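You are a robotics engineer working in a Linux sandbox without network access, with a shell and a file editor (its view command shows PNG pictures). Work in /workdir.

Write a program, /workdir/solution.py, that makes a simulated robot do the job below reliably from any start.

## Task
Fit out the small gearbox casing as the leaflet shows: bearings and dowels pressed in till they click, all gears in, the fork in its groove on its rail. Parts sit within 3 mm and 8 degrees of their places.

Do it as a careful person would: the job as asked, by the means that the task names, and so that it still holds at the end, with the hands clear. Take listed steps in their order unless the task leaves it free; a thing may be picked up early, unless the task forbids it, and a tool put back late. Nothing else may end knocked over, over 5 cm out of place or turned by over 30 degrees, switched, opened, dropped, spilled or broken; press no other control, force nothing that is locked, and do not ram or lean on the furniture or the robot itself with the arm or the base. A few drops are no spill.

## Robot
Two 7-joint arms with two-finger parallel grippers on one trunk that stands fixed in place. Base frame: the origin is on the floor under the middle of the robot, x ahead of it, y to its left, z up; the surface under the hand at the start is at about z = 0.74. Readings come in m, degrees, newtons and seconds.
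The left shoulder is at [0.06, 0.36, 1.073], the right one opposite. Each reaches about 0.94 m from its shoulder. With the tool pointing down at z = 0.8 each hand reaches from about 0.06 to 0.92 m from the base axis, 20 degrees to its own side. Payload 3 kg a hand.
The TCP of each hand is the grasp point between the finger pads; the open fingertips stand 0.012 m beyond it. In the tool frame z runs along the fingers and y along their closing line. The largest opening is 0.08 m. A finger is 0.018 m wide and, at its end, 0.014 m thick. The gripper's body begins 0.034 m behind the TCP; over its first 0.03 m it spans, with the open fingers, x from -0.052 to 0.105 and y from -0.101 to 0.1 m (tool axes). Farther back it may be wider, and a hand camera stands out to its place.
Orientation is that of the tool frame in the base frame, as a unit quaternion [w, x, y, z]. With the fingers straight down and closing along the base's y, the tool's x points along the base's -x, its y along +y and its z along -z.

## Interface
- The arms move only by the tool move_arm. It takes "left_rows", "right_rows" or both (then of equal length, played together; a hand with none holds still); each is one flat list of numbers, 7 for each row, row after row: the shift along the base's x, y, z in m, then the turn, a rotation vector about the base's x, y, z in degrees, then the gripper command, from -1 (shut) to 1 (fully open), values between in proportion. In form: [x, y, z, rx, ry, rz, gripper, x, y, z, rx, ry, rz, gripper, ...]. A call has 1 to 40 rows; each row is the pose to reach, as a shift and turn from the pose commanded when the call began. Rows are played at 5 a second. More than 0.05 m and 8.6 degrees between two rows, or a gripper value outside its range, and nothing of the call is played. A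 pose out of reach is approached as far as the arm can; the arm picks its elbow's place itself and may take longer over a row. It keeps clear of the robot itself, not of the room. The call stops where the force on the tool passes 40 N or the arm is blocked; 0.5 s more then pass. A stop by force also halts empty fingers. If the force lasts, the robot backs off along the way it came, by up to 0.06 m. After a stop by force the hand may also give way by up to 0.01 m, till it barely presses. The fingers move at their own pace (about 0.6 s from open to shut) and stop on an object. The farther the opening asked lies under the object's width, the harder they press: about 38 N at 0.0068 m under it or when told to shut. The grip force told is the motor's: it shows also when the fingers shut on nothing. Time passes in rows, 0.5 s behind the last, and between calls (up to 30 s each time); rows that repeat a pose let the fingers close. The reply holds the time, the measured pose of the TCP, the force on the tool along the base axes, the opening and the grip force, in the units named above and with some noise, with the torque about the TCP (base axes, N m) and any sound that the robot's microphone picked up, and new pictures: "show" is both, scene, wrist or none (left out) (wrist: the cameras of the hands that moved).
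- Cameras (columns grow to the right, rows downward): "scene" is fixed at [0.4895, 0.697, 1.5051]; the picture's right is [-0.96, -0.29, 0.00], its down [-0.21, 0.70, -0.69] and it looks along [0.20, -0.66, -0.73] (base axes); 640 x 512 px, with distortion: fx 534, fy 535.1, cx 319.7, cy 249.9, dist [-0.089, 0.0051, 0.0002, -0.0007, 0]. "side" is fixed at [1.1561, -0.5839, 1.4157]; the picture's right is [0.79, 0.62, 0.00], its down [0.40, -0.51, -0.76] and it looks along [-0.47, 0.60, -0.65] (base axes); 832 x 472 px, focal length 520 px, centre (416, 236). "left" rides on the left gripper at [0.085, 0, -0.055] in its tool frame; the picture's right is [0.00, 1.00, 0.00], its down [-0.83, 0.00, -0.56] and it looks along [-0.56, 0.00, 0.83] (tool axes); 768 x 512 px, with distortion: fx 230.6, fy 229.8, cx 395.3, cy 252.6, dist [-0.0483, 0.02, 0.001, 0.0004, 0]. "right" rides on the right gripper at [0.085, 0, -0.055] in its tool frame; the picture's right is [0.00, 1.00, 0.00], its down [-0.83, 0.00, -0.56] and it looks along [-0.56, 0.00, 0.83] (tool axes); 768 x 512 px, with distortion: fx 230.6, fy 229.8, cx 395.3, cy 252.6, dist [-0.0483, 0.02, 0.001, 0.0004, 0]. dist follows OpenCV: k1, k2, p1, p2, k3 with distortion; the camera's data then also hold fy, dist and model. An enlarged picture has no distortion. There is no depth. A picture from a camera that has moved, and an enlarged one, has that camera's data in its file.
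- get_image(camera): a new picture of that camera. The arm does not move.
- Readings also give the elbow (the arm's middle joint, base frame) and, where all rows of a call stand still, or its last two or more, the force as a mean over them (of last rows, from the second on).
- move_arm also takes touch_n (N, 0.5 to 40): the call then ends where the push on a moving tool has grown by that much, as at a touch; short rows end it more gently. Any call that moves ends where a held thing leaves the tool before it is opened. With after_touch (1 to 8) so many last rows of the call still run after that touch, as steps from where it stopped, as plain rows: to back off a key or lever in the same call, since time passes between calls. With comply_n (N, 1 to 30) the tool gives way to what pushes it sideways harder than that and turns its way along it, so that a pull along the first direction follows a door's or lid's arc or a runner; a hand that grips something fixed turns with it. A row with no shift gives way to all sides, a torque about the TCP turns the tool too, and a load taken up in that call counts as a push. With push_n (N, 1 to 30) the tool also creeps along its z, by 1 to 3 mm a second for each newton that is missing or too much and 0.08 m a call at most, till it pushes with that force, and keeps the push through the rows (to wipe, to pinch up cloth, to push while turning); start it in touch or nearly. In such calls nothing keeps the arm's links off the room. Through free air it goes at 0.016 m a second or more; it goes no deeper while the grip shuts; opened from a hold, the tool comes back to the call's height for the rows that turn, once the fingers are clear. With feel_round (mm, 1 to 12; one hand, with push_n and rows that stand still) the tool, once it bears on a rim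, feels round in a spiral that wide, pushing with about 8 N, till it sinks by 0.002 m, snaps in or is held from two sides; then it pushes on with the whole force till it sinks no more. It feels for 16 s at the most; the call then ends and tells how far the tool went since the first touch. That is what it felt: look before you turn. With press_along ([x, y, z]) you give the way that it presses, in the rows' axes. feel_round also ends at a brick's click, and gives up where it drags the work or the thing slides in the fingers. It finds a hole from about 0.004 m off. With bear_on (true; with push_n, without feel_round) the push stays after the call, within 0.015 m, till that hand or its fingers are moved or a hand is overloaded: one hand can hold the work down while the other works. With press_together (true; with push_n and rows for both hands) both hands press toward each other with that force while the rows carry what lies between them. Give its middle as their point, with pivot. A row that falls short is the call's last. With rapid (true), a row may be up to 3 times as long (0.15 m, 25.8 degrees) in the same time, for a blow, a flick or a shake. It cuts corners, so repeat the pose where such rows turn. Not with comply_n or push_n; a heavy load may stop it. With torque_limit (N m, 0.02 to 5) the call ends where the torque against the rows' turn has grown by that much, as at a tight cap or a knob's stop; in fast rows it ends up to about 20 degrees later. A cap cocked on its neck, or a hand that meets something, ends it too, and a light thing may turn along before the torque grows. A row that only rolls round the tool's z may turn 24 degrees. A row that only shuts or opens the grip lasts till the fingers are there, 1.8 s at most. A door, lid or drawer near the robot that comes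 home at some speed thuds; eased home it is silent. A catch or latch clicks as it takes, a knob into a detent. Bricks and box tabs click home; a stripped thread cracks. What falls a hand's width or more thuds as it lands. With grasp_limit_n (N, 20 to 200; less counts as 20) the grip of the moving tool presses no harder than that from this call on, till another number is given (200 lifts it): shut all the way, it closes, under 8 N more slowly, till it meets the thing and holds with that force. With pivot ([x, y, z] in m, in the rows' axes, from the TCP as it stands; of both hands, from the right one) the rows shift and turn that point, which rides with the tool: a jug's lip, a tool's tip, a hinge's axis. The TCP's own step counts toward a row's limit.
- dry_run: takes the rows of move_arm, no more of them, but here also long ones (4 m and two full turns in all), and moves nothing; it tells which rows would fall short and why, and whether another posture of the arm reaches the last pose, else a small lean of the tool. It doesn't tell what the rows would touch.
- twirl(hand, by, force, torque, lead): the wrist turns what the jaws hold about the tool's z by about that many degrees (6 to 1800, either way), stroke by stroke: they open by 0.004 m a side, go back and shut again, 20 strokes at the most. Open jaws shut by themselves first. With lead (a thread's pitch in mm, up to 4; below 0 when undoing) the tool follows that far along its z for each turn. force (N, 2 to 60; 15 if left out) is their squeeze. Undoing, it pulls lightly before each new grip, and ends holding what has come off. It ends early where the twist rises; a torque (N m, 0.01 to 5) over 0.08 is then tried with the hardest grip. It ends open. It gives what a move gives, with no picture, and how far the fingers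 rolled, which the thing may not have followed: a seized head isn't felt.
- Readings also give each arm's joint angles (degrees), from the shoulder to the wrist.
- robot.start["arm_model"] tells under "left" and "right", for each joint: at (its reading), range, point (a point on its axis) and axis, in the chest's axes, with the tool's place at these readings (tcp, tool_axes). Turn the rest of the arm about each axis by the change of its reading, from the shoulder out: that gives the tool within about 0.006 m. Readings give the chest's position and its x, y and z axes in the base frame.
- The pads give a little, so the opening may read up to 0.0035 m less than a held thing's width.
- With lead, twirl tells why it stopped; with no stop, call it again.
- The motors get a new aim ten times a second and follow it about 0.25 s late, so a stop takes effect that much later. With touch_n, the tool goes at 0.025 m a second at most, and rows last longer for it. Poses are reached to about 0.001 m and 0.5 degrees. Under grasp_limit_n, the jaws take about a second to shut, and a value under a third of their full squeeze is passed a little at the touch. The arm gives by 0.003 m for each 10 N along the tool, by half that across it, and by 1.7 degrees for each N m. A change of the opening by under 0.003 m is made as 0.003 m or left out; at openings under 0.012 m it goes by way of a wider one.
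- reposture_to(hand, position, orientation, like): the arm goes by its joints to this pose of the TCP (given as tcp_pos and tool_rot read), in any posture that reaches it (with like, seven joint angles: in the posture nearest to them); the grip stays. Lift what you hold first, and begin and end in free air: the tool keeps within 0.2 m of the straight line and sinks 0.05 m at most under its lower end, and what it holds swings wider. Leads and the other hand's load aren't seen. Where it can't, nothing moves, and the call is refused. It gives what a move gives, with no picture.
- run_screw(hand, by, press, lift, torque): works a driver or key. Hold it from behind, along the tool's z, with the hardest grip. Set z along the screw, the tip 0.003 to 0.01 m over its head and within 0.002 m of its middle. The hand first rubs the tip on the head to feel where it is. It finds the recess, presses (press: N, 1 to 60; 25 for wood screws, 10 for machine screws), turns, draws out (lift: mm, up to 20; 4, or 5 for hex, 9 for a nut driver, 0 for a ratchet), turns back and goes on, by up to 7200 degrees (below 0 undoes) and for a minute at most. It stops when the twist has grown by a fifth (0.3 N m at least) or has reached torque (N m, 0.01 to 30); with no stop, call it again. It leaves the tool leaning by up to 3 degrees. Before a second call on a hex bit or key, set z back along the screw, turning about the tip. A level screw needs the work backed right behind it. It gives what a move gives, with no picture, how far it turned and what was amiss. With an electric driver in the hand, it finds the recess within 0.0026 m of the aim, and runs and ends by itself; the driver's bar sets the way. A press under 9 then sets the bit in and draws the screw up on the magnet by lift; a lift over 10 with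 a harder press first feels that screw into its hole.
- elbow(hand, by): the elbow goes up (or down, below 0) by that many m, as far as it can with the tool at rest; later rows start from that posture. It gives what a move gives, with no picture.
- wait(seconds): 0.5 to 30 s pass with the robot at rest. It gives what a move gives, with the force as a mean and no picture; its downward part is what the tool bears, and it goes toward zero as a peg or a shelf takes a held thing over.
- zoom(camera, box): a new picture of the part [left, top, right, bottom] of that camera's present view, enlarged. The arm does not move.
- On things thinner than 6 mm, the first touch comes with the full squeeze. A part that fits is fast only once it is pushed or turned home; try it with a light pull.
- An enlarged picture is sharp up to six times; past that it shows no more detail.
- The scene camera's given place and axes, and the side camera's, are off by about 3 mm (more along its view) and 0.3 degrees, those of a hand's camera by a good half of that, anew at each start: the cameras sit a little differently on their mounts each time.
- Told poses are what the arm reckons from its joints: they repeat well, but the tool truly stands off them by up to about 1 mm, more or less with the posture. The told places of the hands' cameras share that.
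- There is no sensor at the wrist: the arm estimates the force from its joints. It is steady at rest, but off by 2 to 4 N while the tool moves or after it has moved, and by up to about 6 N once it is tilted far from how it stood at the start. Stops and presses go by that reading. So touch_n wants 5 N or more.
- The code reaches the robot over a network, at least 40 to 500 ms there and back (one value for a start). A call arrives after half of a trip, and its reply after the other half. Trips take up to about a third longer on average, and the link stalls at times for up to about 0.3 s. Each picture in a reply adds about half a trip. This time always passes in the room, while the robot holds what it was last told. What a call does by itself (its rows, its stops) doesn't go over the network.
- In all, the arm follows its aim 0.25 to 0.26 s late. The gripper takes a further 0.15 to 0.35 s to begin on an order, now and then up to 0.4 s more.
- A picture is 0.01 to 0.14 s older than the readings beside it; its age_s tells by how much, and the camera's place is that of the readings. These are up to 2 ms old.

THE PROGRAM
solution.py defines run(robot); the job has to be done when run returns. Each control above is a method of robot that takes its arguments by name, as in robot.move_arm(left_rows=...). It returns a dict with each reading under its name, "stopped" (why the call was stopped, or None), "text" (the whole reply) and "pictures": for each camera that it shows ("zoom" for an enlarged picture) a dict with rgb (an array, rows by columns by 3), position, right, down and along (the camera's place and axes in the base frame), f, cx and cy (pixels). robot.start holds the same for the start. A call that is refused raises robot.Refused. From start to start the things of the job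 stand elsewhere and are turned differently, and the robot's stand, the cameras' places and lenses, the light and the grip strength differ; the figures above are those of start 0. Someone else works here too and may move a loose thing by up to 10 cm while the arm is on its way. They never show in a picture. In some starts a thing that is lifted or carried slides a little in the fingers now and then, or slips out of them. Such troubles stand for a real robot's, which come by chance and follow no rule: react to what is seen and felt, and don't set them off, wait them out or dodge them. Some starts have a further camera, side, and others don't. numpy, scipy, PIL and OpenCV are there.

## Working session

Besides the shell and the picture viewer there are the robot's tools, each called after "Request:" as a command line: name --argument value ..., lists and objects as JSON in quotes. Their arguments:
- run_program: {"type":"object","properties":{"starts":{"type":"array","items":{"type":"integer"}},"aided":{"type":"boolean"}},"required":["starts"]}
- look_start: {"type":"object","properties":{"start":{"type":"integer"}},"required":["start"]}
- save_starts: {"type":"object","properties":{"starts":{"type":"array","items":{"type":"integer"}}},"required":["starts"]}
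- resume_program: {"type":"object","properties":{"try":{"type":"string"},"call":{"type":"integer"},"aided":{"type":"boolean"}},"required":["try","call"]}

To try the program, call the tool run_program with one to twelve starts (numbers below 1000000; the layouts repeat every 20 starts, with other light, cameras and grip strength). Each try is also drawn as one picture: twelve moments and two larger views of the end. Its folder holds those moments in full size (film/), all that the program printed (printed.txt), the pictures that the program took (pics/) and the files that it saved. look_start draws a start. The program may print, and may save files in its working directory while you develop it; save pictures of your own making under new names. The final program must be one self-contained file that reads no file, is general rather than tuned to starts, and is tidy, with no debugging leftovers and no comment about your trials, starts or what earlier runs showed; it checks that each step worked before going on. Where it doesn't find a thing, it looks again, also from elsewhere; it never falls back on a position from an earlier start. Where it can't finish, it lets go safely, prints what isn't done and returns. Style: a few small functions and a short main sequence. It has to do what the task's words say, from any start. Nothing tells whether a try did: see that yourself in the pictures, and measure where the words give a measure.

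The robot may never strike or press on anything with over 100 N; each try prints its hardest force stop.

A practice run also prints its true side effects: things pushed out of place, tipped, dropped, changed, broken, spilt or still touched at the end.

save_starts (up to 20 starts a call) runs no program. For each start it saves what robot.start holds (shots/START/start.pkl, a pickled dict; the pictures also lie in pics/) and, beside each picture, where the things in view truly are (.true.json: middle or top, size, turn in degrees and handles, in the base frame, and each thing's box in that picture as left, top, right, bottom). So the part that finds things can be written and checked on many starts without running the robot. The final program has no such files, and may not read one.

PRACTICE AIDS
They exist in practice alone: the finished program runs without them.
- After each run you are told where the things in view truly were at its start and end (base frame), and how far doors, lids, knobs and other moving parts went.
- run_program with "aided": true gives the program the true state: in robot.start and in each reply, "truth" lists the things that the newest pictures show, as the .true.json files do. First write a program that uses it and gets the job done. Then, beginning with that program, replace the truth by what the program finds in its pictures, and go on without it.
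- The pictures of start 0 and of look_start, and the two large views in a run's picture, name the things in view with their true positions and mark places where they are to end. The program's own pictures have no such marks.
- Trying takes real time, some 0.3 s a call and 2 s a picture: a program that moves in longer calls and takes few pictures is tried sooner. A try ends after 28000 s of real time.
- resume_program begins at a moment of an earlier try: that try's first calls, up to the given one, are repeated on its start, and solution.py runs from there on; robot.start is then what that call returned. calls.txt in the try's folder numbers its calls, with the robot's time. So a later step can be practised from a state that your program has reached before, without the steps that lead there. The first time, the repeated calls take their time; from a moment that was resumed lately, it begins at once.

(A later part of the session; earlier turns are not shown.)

Request:
run_program --starts '[77,82,84,85,87,88,92,93,95,96,97,98]' --aided true

```text
start 77: the program ran to its end; ended at 1020 s after 536 calls; force stops 0; side effects: none; picture: runs/021_start77/film.png
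truly, at the start (base frame, m): ring magnet middle [0.6, -0.075, 0.757], turned -90.0 degrees; final drive wheel middle [0.706, 0.361, 0.775], turned 121.0 degrees; two-gear layshaft middle [0.74, 0.175, 0.791], turned -90.0 degrees; reverse gear middle [0.779, -0.191, 0.758], turned -54.0 degrees; grooved drive shaft middle [0.75, 0.265, 0.804], turned -90.0 degrees; bronze selector fork middle [0.727, -0.334, 0.754], turned 176.0 degrees; selector rail middle [0.63, 0.165, 0.797], turned -90.0 degrees; red-sealed bearing middle [0.71, -0.17, 0.758], turned -90.0 degrees; small sealed bearing middle [0.602, -0.155, 0.757], turned 124.0 degrees; small sealed bearing middle [0.588, -0.004, 0.757], turned 105.0 degrees; locating dowel middle [0.8, -0.236, 0.757], turned -80.0 degrees; locating dowel middle [0.655, -0.27, 0.763], turned -90.0 degrees; small gearbox casing middle [0.723, 0.001, 0.785], turned -90.0 degrees; casing parts board middle [0.69, 0.0, 0.756], turned -90.0 degrees
truly, at the end (base frame, m): ring magnet middle [0.682, -0.016, 0.773], turned -90.0 degrees; final drive wheel middle [0.726, 0.057, 0.797], turned 121.0 degrees; two-gear layshaft middle [0.725, 0.005, 0.799], turned -85.0 degrees; reverse gear middle [0.759, -0.041, 0.807], turned 59.0 degrees; grooved drive shaft middle [0.725, -0.04, 0.812], turned -91.0 degrees; bronze selector fork middle [0.725, -0.062, 0.826], turned -89.0 degrees; selector rail middle [0.726, -0.082, 0.817], turned -105.0 degrees; red-sealed bearing middle [0.725, 0.057, 0.774], turned -60.0 degrees; small sealed bearing middle [0.725, -0.041, 0.775], turned 155.0 degrees; small sealed bearing middle [0.725, 0.005, 0.775], turned 45.0 degrees; locating dowel middle [0.675, -0.099, 0.802], turned -137.0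 degrees; locating dowel middle [0.787, 0.091, 0.797], turned 152.0 degrees
middle bearing: the small bearing is no longer where it was seen
final drive wheel: the hand was stopped on its way
reverse gear: the hand was stopped on its way
far dowel: the dowel met something over its seat
far dowel: the dowel has turned too far in the fingers
far dowel: the far dowel does not sit in its seat
far dowel: the dowel met something over its seat
far dowel: the dowel met something over its seat
far dowel: the dowel met something over its seat
far dowel: the dowel met something over its seat
far dowel: there is no room to take the dowel
far dowel: there is no room to take the dowel
Not done: far dowel, near dowel
fitted 10 clock 1019.8 cpu 78 calls 534

start 82: the program ran to its end; ended at 609 s after 367 calls; force stops 0; side effects: none; picture: runs/021_start82/film.png
truly, at the start (base frame, m): ring magnet middle [0.6, -0.232, 0.757], turned 139.0 degrees; final drive wheel middle [0.565, 0.303, 0.775], turned -90.0 degrees; two-gear layshaft middle [0.699, 0.131, 0.789], turned 120.0 degrees; reverse gear middle [0.651, -0.228, 0.758], turned -153.0 degrees; grooved drive shaft middle [0.663, 0.284, 0.79], turned 118.0 degrees; bronze selector fork middle [0.626, -0.387, 0.754], turned -92.0 degrees; selector rail middle [0.53, 0.115, 0.797], turned -90.0 degrees; red-sealed bearing middle [0.501, -0.05, 0.758], turned -1.0 degrees; small sealed bearing middle [0.489, -0.26, 0.757], turned -176.0 degrees; small sealed bearing middle [0.481, 0.063, 0.757], turned -51.0 degrees; locating dowel middle [0.537, -0.42, 0.745], turned -107.0 degrees; locating dowel middle [0.673, -0.337, 0.757], turned 20.0 degrees; casing parts board middle [0.59, -0.05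, 0.756], turned -90.0 degrees; small gearbox casing middle [0.623, -0.049, 0.785], turned -90.0 degrees
truly, at the end (base frame, m): ring magnet middle [0.583, -0.067, 0.773], turned 124.0 degrees; final drive wheel middle [0.625, 0.008, 0.797], turned -90.0 degrees; two-gear layshaft middle [0.625, -0.044, 0.799], turned 120.0 degrees; reverse gear middle [0.659, -0.091, 0.807], turned -33.0 degrees; grooved drive shaft middle [0.625, -0.09, 0.812], turned 117.0 degrees; bronze selector fork middle [0.625, -0.113, 0.826], turned -90.0 degrees; selector rail middle [0.626, -0.133, 0.817], turned -89.0 degrees; red-sealed bearing middle [0.625, 0.007, 0.774], turned -106.0 degrees; small sealed bearing middle [0.625, -0.091, 0.775], turned -176.0 degrees; small sealed bearing middle [0.625, -0.045, 0.775], turned -22.0 degrees; locating dowel middle [0.687, 0.041, 0.797], turned 23.0 degrees; locating dowel middle [0.57, -0.149, 0.797], turned -174.0 degrees
selector rail: the fingers missed the selector rail
All parts are fitted.
fitted 12 clock 608.6 cpu 63 calls 365

start 84: the program ran to its end; ended at 1491 s after 663 calls; force stops 0; side effects: none; picture: runs/021_start84/film.png
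truly, at the start (base frame, m): ring magnet middle [0.46, 0.073, 0.757], turned -150.0 degrees; final drive wheel middle [0.486, 0.339, 0.789], turned -133.0 degrees; two-gear layshaft middle [0.59, 0.195, 0.791], turned -90.0 degrees; reverse gear middle [0.625, -0.15, 0.758], turned -90.0 degrees; grooved drive shaft middle [0.585, 0.537, 0.757], turned 5.0 degrees; bronze selector fork middle [0.56, -0.353, 0.751], turned 16.0 degrees; selector rail middle [0.48, 0.185, 0.797], turned -90.0 degrees; red-sealed bearing middle [0.445, -0.005, 0.758], turned -101.0 degrees; small sealed bearing middle [0.441, -0.117, 0.757], turned 107.0 degrees; small sealed bearing middle [0.496, -0.134, 0.757], turned 14.0 degrees; locating dowel middle [0.498, -0.402, 0.745], turned -72.0 degrees; locating dowel middle [0.582, -0.271, 0.757], turned 12.0 degrees; casing parts board middle [0.54, 0.02, 0.756], turned -90.0 degrees; small gearbox casing middle [0.573, 0.021, 0.785], turned -90.0 degrees; gearbox leaflet middle [0.832, -0.094, 0.873], turned -96.0 degrees
truly, at the end (base frame, m): ring magnet middle [0.532, 0.003, 0.773], turned -120.0 degrees; final drive wheel middle [0.576, 0.077, 0.797], turned -128.0 degrees; two-gear layshaft middle [0.575, 0.025, 0.799], turned -90.0 degrees; reverse gear middle [0.609, -0.021, 0.807], turned 15.0 degrees; grooved drive shaft middle [0.576, -0.021, 0.812], turned -18.0 degrees; bronze selector fork middle [0.575, -0.043, 0.826], turned -90.0 degrees; selector rail middle [0.575, -0.063, 0.817], turned -135.0 degrees; red-sealed bearing middle [0.575, 0.077, 0.774], turned 153.0 degrees; small sealed bearing middle [0.575, 0.025, 0.775], turned 45.0 degrees; small sealed bearing middle [0.575, -0.021, 0.775], turned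 44.0 degrees; locating dowel middle [0.638, 0.111, 0.797], turned -175.0 degrees; locating dowel middle [0.519, -0.078, 0.798], turned 82.0 degrees
drive shaft: the drive shaft is no longer where it was seen
drive shaft: the drive shaft is no longer where it was seen
drive shaft: the drive shaft is no longer where it was seen
drive shaft: no drive shaft was found
All parts are fitted.
fitted 12 clock 1490.5 cpu 306 calls 651

start 85: the program ran to its end; ended at 6153 s after 2500 calls; force stops 0; side effects: none; picture: runs/021_start85/film.png
truly, at the start (base frame, m): ring magnet middle [0.515, -0.036, 0.757], turned -73.0 degrees; final drive wheel middle [0.535, 0.305, 0.789], turned -90.0 degrees; two-gear layshaft middle [0.7, 0.226, 0.79], turned 28.0 degrees; reverse gear middle [0.505, 0.032, 0.758], turned -23.0 degrees; grooved drive shaft middle [0.552, 0.399, 0.79], turned 93.0 degrees; bronze selector fork middle [0.605, -0.286, 0.754], turned -146.0 degrees; selector rail middle [0.53, 0.215, 0.797], turned -90.0 degrees; red-sealed bearing middle [0.493, 0.12, 0.758], turned 55.0 degrees; small sealed bearing middle [0.488, -0.141, 0.757], turned -113.0 degrees; small sealed bearing middle [0.588, -0.15, 0.757], turned -13.0 degrees; locating dowel middle [0.547, -0.187, 0.757], turned 90.0 degrees; locating dowel middle [0.609, -0.227, 0.757], turned -14.0 degrees; casing parts board middle [0.59, 0.05, 0.756], turned -90.0 degrees; small gearbox casing middle [0.623, 0.051, 0.785], turned -90.0 degrees
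truly, at the end (base frame, m): ring magnet middle [0.583, 0.033, 0.773], turned -74.0 degrees; final drive wheel middle [0.625, 0.107, 0.797], turned -90.0 degrees; two-gear layshaft middle [0.773, 0.219, 0.77], turned 133.0 degrees; reverse gear middle [0.505, 0.032, 0.758], turned -23.0 degrees; grooved drive shaft middle [0.552, 0.399, 0.79], turned 93.0 degrees; bronze selector fork middle [0.605, -0.286, 0.754], turned -147.0 degrees; selector rail middle [0.53, 0.215, 0.797], turned -90.0 degrees; red-sealed bearing middle [0.625, 0.107, 0.774], turned -50.0 degrees; small sealed bearing middle [0.625, 0.009, 0.775], turned -158.0 degrees; small sealed bearing middle [0.625, 0.055, 0.775], turned 46.0 degrees; locating dowel middle [0.547, -0.187, 0.757], turned 90.0 degrees; locating dowel middle [0.609, -0.227, 0.757], turned -14.0 degrees
layshaft: no layshaft was found
layshaft: no layshaft was found
layshaft: no layshaft was found
layshaft: no layshaft was found
layshaft: no layshaft was found
layshaft: no layshaft was found
layshaft: no layshaft was found
layshaft: no layshaft was found
layshaft: no layshaft was found
layshaft: no layshaft was found
Not done: layshaft, reverse gear, drive shaft, selector fork, selector rail, far dowel, near dowel
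fitted 5 clock 6153.3 cpu 1481 calls 2453

start 87: the program ran to its end; ended at 544 s after 322 calls; force stops 0; side effects: none; picture: runs/021_start87/film.png
truly, at the start (base frame, m): ring magnet middle [0.56, -0.198, 0.757], turned 141.0 degrees; final drive wheel middle [0.585, 0.155, 0.789], turned -90.0 degrees; two-gear layshaft middle [0.69, 0.075, 0.791], turned -90.0 degrees; reverse gear middle [0.733, -0.287, 0.758], turned 78.0 degrees; grooved drive shaft middle [0.64, 0.233, 0.79], turned 141.0 degrees; bronze selector fork middle [0.682, -0.379, 0.763], turned 35.0 degrees; selector rail middle [0.58, 0.065, 0.797], turned -90.0 degrees; red-sealed bearing middle [0.549, -0.099, 0.758], turned 76.0 degrees; small sealed bearing middle [0.55, -0.29, 0.757], turned -90.0 degrees; small sealed bearing middle [0.661, -0.277, 0.757], turned -35.0 degrees; locating dowel middle [0.63, -0.346, 0.757], turned -177.0 degrees; locating dowel middle [0.638, -0.447, 0.745], turned -118.0 degrees; casing parts board middle [0.64, -0.1, 0.756], turned -90.0 degrees; small gearbox casing middle [0.673, -0.099, 0.785], turned -90.0 degrees
truly, at the end (base frame, m): ring magnet middle [0.633, -0.116, 0.773], turned 141.0 degrees; final drive wheel middle [0.676, -0.043, 0.797], turned -90.0 degrees; two-gear layshaft middle [0.675, -0.095, 0.799], turned -90.0 degrees; reverse gear middle [0.71, -0.14, 0.807], turned 2.0 degrees; grooved drive shaft middle [0.676, -0.14, 0.812], turned 141.0 degrees; bronze selector fork middle [0.675, -0.163, 0.826], turned -90.0 degrees; selector rail middle [0.676, -0.183, 0.817], turned -45.0 degrees; red-sealed bearing middle [0.675, -0.043, 0.774], turned 151.0 degrees; small sealed bearing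 middle [0.676, -0.141, 0.775], turned -45.0 degrees; small sealed bearing middle [0.676, -0.095, 0.775], turned -49.0 degrees; locating dowel middle [0.62, -0.199, 0.797], turned 37.0 degrees; locating dowel middle [0.738, -0.009, 0.797], turned -142.0 degrees
All parts are fitted.
fitted 12 clock 544.0 cpu 55 calls 320

start 88: the program ran to its end; ended at 621 s after 372 calls; force stops 0; side effects: none; picture: runs/021_start88/film.png
truly, at the start (base frame, m): ring magnet middle [0.488, -0.177, 0.757], turned 125.0 degrees; final drive wheel middle [0.476, 0.266, 0.787], turned -91.0 degrees; two-gear layshaft middle [0.698, 0.179, 0.791], turned 179.0 degrees; reverse gear middle [0.675, -0.17, 0.758], turned -90.0 degrees; grooved drive shaft middle [0.65, 0.265, 0.804], turned -90.0 degrees; bronze selector fork middle [0.653, -0.347, 0.751], turned -3.0 degrees; selector rail middle [0.53, 0.165, 0.797], turned -90.0 degrees; red-sealed bearing middle [0.61, -0.17, 0.758], turned -90.0 degrees; small sealed bearing middle [0.495, 0.06, 0.757], turned -65.0 degrees; small sealed bearing middle [0.555, -0.19, 0.757], turned -90.0 degrees; locating dowel middle [0.558, -0.229, 0.757], turned -36.0 degrees; locating dowel middle [0.596, -0.285, 0.757], turned 151.0 degrees; casing parts board middle [0.59, 0.0, 0.756], turned -90.0 degrees; small gearbox casing middle [0.623, 0.001, 0.785], turned -90.0 degrees
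truly, at the end (base frame, m): ring magnet middle [0.583, -0.017, 0.773], turned 130.0 degrees; final drive wheel middle [0.625, 0.058, 0.797], turned -91.0 degrees; two-gear layshaft middle [0.625, 0.006, 0.799], turned 180.0 degrees; reverse gear middle [0.66, -0.041, 0.807], turned 15.0 degrees; grooved drive shaft middle [0.625, -0.04, 0.812], turned -90.0 degrees; bronze selector fork middle [0.625, -0.062, 0.826], turned -90.0 degrees; selector rail middle [0.625, -0.082, 0.817], turned -135.0 degrees; red-sealed bearing middle [0.625, 0.057, 0.774], turned -45.0 degrees; small sealed bearing middle [0.625, 0.005, 0.775], turned -125.0 degrees; small sealed bearing middle [0.625, -0.041, 0.775], turned -60.0 degrees; locating dowel middle [0.687, 0.091, 0.797], turned -42.0 degrees; locating dowel middle [0.569, -0.099, 0.797], turned 9.0 degrees
All parts are fitted.
fitted 12 clock 620.9 cpu 67 calls 370

start 92: the program ran to its end; ended at 572 s after 357 calls; force stops 0; side effects: none; picture: runs/021_start92/film.png
truly, at the start (base frame, m): ring magnet middle [0.511, 0.148, 0.757], turned 43.0 degrees; final drive wheel middle [0.565, 0.42, 0.789], turned 93.0 degrees; two-gear layshaft middle [0.64, 0.275, 0.791], turned -90.0 degrees; reverse gear middle [0.694, -0.079, 0.758], turned -157.0 degrees; grooved drive shaft middle [0.471, 0.35, 0.802], turned 81.0 degrees; bronze selector fork middle [0.68, -0.154, 0.765], turned -90.0 degrees; selector rail middle [0.53, 0.265, 0.797], turned -90.0 degrees; red-sealed bearing middle [0.628, -0.08, 0.758], turned 15.0 degrees; small sealed bearing middle [0.5, -0.09, 0.757], turned -90.0 degrees; small sealed bearing middle [0.555, -0.09, 0.757], turned -90.0 degrees; locating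 dowel middle [0.662, -0.284, 0.745], turned 177.0 degrees; locating dowel middle [0.632, -0.184, 0.757], turned -43.0 degrees; small gearbox casing middle [0.623, 0.101, 0.785], turned -90.0 degrees; casing parts board middle [0.59, 0.1, 0.756], turned -90.0 degrees
truly, at the end (base frame, m): ring magnet middle [0.582, 0.083, 0.773], turned 43.0 degrees; final drive wheel middle [0.625, 0.157, 0.797], turned 59.0 degrees; two-gear layshaft middle [0.625, 0.105, 0.799], turned -90.0 degrees; reverse gear middle [0.659, 0.06, 0.807], turned -52.0 degrees; grooved drive shaft middle [0.625, 0.059, 0.812], turned 81.0 degrees; bronze selector fork middle [0.625, 0.037, 0.826], turned -91.0 degrees; selector rail middle [0.624, 0.017, 0.817], turned -45.0 degrees; red-sealed bearing middle [0.625, 0.157, 0.774], turned -61.0 degrees; small sealed bearing middle [0.625, 0.105, 0.775], turned -31.0 degrees; small sealed bearing middle [0.625, 0.059, 0.775], turned -46.0 degrees; locating dowel middle [0.687, 0.191, 0.797], turned -125.0 degrees; locating dowel middle [0.569, 0.002, 0.797], turned 98.0 degrees
All parts are fitted.
fitted 12 clock 572.4 cpu 64 calls 354

start 93: the program ran to its end; ended at 704 s after 429 calls; force stops 0; side effects: none; picture: runs/021_start93/film.png
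truly, at the start (base frame, m): ring magnet middle [0.552, -0.054, 0.757], turned -93.0 degrees; final drive wheel middle [0.585, 0.255, 0.789], turned -90.0 degrees; two-gear layshaft middle [0.539, 0.061, 0.789], turned 60.0 degrees; reverse gear middle [0.548, -0.122, 0.758], turned 143.0 degrees; grooved drive shaft middle [0.59, 0.344, 0.79], turned 136.0 degrees; bronze selector fork middle [0.721, -0.336, 0.754], turned -14.0 degrees; selector rail middle [0.58, 0.165, 0.797], turned -90.0 degrees; red-sealed bearing middle [0.734, -0.191, 0.758], turned -11.0 degrees; small sealed bearing middle [0.55, -0.19, 0.757], turned -90.0 degrees; small sealed bearing middle [0.605, -0.19, 0.757], turned -90.0 degrees; locating dowel middle [0.549, -0.316, 0.757], turned -8.0 degrees; locating dowel middle [0.593, -0.348, 0.745], turned -27.0 degrees; casing parts board middle [0.64, 0.0, 0.756], turned -90.0 degrees; small gearbox casing middle [0.673, 0.001, 0.785], turned -90.0 degrees
truly, at the end (base frame, m): ring magnet middle [0.633, -0.016, 0.773], turned -63.0 degrees; final drive wheel middle [0.675, 0.058, 0.797], turned -89.0 degrees; two-gear layshaft middle [0.675, 0.006, 0.799], turned 60.0 degrees; reverse gear middle [0.71, -0.04, 0.807], turned -82.0 degrees; grooved drive shaft middle [0.675, -0.04, 0.812], turned 135.0 degrees; bronze selector fork middle [0.675, -0.062, 0.826], turned -90.0 degrees; selector rail middle [0.676, -0.082, 0.817], turned -166.0 degrees; red-sealed bearing middle [0.675, 0.057, 0.774], turned 63.0 degrees; small sealed bearing middle [0.675, 0.005, 0.775], turned -150.0 degrees; small sealed bearing middle [0.675, -0.041, 0.775], turned -46.0 degrees; locating dowel middle [0.738, 0.091, 0.797], turned -174.0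 degrees; locating dowel middle [0.62, -0.099, 0.797], turned -171.0 degrees
selector fork: the fingers met something on the way down
selector rail: no selector rail was found
All parts are fitted.
fitted 12 clock 704.1 cpu 77 calls 427

start 95: the program ran to its end; ended at 663 s after 370 calls; force stops 0; side effects: none; picture: runs/021_start95/film.png
truly, at the start (base frame, m): ring magnet middle [0.531, -0.087, 0.757], turned -136.0 degrees; final drive wheel middle [0.529, 0.311, 0.772], turned -16.0 degrees; two-gear layshaft middle [0.69, 0.125, 0.791], turned -90.0 degrees; reverse gear middle [0.725, -0.22, 0.758], turned -90.0 degrees; grooved drive shaft middle [0.732, 0.491, 0.757], turned -34.0 degrees; bronze selector fork middle [0.71, -0.38, 0.758], turned 144.0 degrees; selector rail middle [0.58, 0.115, 0.797], turned -90.0 degrees; red-sealed bearing middle [0.66, -0.22, 0.758], turned -90.0 degrees; small sealed bearing middle [0.536, -0.172, 0.757], turned -54.0 degrees; small sealed bearing middle [0.533, 0.007, 0.757], turned 67.0 degrees; locating dowel middle [0.558, -0.281, 0.757], turned -130.0 degrees; locating dowel middle [0.591, -0.369, 0.757], turned 50.0 degrees; casing parts board middle [0.64, -0.05, 0.756], turned -90.0 degrees; small gearbox casing middle [0.673, -0.049, 0.785], turned -90.0 degrees
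truly, at the end (base frame, m): ring magnet middle [0.632, -0.066, 0.773], turned -137.0 degrees; final drive wheel middle [0.675, 0.007, 0.797], turned -30.0 degrees; two-gear layshaft middle [0.675, -0.045, 0.799], turned -90.0 degrees; reverse gear middle [0.709, -0.091, 0.807], turned -135.0 degrees; grooved drive shaft middle [0.675, -0.091, 0.812], turned -103.0 degrees; bronze selector fork middle [0.675, -0.113, 0.826], turned -89.0 degrees; selector rail middle [0.675, -0.133, 0.817], turned -45.0 degrees; red-sealed bearing middle [0.675, 0.007, 0.774], turned -61.0 degrees; small sealed bearing middle [0.675, -0.091, 0.775], turned -9.0 degrees; small sealed bearing middle [0.675, -0.045, 0.775], turned 128.0 degrees; locating dowel middle [0.62, -0.149, 0.797], turned 23.0 degrees; locating dowel middle [0.737, 0.041, 0.797], turned -151.0 degrees
All parts are fitted.
fitted 12 clock 663.1 cpu 57 calls 367

start 96: the program ran to its end; ended at 620 s after 344 calls; force stops 0; side effects: none; picture: runs/021_start96/film.png
truly, at the start (base frame, m): ring magnet middle [0.507, 0.039, 0.757], turned -138.0 degrees; final drive wheel middle [0.535, 0.205, 0.789], turned -90.0 degrees; two-gear layshaft middle [0.697, 0.133, 0.791], turned 45.0 degrees; reverse gear middle [0.675, -0.22, 0.758], turned -90.0 degrees; grooved drive shaft middle [0.602, 0.31, 0.79], turned -72.0 degrees; bronze selector fork middle [0.572, -0.389, 0.754], turned -140.0 degrees; selector rail middle [0.53, 0.115, 0.797], turned -90.0 degrees; red-sealed bearing middle [0.492, -0.084, 0.758], turned -81.0 degrees; small sealed bearing middle [0.5, -0.24, 0.757], turned -90.0 degrees; small sealed bearing middle [0.583, -0.258, 0.757], turned -146.0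 degrees; locating dowel middle [0.509, -0.275, 0.757], turned 167.0 degrees; locating dowel middle [0.59, -0.308, 0.757], turned -94.0 degrees; casing parts board middle [0.59, -0.05, 0.756], turned -90.0 degrees; small gearbox casing middle [0.623, -0.049, 0.785], turned -90.0 degrees
truly, at the end (base frame, m): ring magnet middle [0.583, -0.067, 0.773], turned -168.0 degrees; final drive wheel middle [0.625, 0.008, 0.797], turned -90.0 degrees; two-gear layshaft middle [0.625, -0.045, 0.799], turned 45.0 degrees; reverse gear middle [0.659, -0.091, 0.807], turned 15.0 degrees; grooved drive shaft middle [0.625, -0.09, 0.812], turned -73.0 degrees; bronze selector fork middle [0.625, -0.112, 0.826], turned -90.0 degrees; selector rail middle [0.625, -0.132, 0.817], turned -44.0 degrees; red-sealed bearing middle [0.625, 0.007, 0.774], turned 175.0 degrees; small sealed bearing middle [0.625, -0.045, 0.775], turned -75.0 degrees; small sealed bearing middle [0.625, -0.091, 0.775], turned -100.0 degrees; locating dowel middle [0.688, 0.041, 0.797], turned 23.0 degrees; locating dowel middle [0.569, -0.148, 0.797], turned 2.0 degrees
third bearing: the small bearing is no longer where it was seen
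All parts are fitted.
fitted 12 clock 620.2 cpu 61 calls 342

start 97: the program ran to its end; ended at 624 s after 381 calls; force stops 1, the hardest at 40 N; side effects: none; picture: runs/021_start97/film.png
truly, at the start (base frame, m): ring magnet middle [0.6, -0.075, 0.757], turned -90.0 degrees; final drive wheel middle [0.706, 0.361, 0.775], turned 121.0 degrees; two-gear layshaft middle [0.74, 0.175, 0.791], turned -90.0 degrees; reverse gear middle [0.779, -0.191, 0.758], turned -54.0 degrees; grooved drive shaft middle [0.75, 0.265, 0.804], turned -90.0 degrees; bronze selector fork middle [0.727, -0.335, 0.754], turned 176.0 degrees; selector rail middle [0.63, 0.165, 0.797], turned -90.0 degrees; red-sealed bearing middle [0.71, -0.17, 0.758], turned -90.0 degrees; small sealed bearing middle [0.602, -0.155, 0.757], turned 124.0 degrees; small sealed bearing middle [0.588, -0.004, 0.757], turned 105.0 degrees; locating dowel middle [0.8, -0.236, 0.757], turned -80.0 degrees; locating dowel middle [0.655, -0.27, 0.763], turned -90.0 degrees; casing parts board middle [0.69, 0.0, 0.756], turned -90.0 degrees; small gearbox casing middle [0.723, 0.001, 0.785], turned -90.0 degrees
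truly, at the end (base frame, m): ring magnet middle [0.682, -0.017, 0.773], turned -91.0 degrees; final drive wheel middle [0.725, 0.057, 0.797], turned 120.0 degrees; two-gear layshaft middle [0.725, 0.005, 0.799], turned -90.0 degrees; reverse gear middle [0.759, -0.041, 0.807], turned 65.0 degrees; grooved drive shaft middle [0.725, -0.041, 0.812], turned -88.0 degrees; bronze selector fork middle [0.725, -0.063, 0.826], turned -91.0 degrees; selector rail middle [0.725, -0.083, 0.817], turned -105.0 degrees; red-sealed bearing middle [0.725, 0.057, 0.774], turned -98.0 degrees; small sealed bearing middle [0.725, -0.041, 0.775], turned 168.0 degrees; small sealed bearing middle [0.725, 0.005, 0.775], turned 45.0 degrees; locating dowel middle [0.669, -0.099, 0.797], turned -134.0 degrees; locating dowel middle [0.788, 0.091, 0.797], turned 122.0 degrees
red bearing: the red bearing is no longer where it was seen
far dowel: the dowel met something over its seat
far dowel: the dowel has turned too far in the fingers
All parts are fitted.
fitted 12 clock 623.8 cpu 52 calls 379

start 98: the program ran to its end; ended at 664 s after 364 calls; force stops 1, the hardest at 40 N; side effects: none; picture: runs/021_start98/film.png
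truly, at the start (base frame, m): ring magnet middle [0.54, -0.053, 0.757], turned 84.0 degrees; final drive wheel middle [0.707, 0.426, 0.772], turned -9.0 degrees; two-gear layshaft middle [0.69, 0.245, 0.791], turned -90.0 degrees; reverse gear middle [0.535, 0.105, 0.758], turned -155.0 degrees; grooved drive shaft middle [0.7, 0.335, 0.804], turned -90.0 degrees; bronze selector fork middle [0.635, -0.299, 0.751], turned 4.0 degrees; selector rail middle [0.58, 0.235, 0.797], turned -90.0 degrees; red-sealed bearing middle [0.706, -0.108, 0.758], turned -146.0 degrees; small sealed bearing middle [0.55, -0.12, 0.757], turned -90.0 degrees; small sealed bearing middle [0.605, -0.12, 0.757], turned -90.0 degrees; locating dowel middle [0.688, -0.161, 0.757], turned 128.0 degrees; locating dowel middle [0.738, -0.278, 0.745], turned 95.0 degrees; casing parts board middle [0.64, 0.07, 0.756], turned -90.0 degrees; small gearbox casing middle [0.673, 0.071, 0.785], turned -90.0 degrees; gearbox leaflet middle [0.929, -0.022, 0.873], turned -97.0 degrees
truly, at the end (base frame, m): ring magnet middle [0.632, 0.053, 0.773], turned 68.0 degrees; final drive wheel middle [0.675, 0.127, 0.797], turned -11.0 degrees; two-gear layshaft middle [0.675, 0.075, 0.799], turned -94.0 degrees; reverse gear middle [0.709, 0.03, 0.807], turned 125.0 degrees; grooved drive shaft middle [0.675, 0.029, 0.812], turned -90.0 degrees; bronze selector fork middle [0.675, 0.007, 0.826], turned -90.0 degrees; selector rail middle [0.676, -0.012, 0.817], turned -143.0 degrees; red-sealed bearing middle [0.675, 0.127, 0.774], turned -176.0 degrees; small sealed bearing middle [0.675, 0.029, 0.775], turned -135.0 degrees; small sealed bearing middle [0.675, 0.075, 0.775], turned -148.0 degrees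; locating dowel middle [0.619, -0.029, 0.797], turned -61.0 degrees; locating dowel middle [0.737, 0.161, 0.797], turned 39.0 degrees
red bearing: the red bearing is no longer where it was seen
ring magnet: the hand was stopped on its way
All parts are fitted.
fitted 12 clock 664.2 cpu 60 calls 361
```

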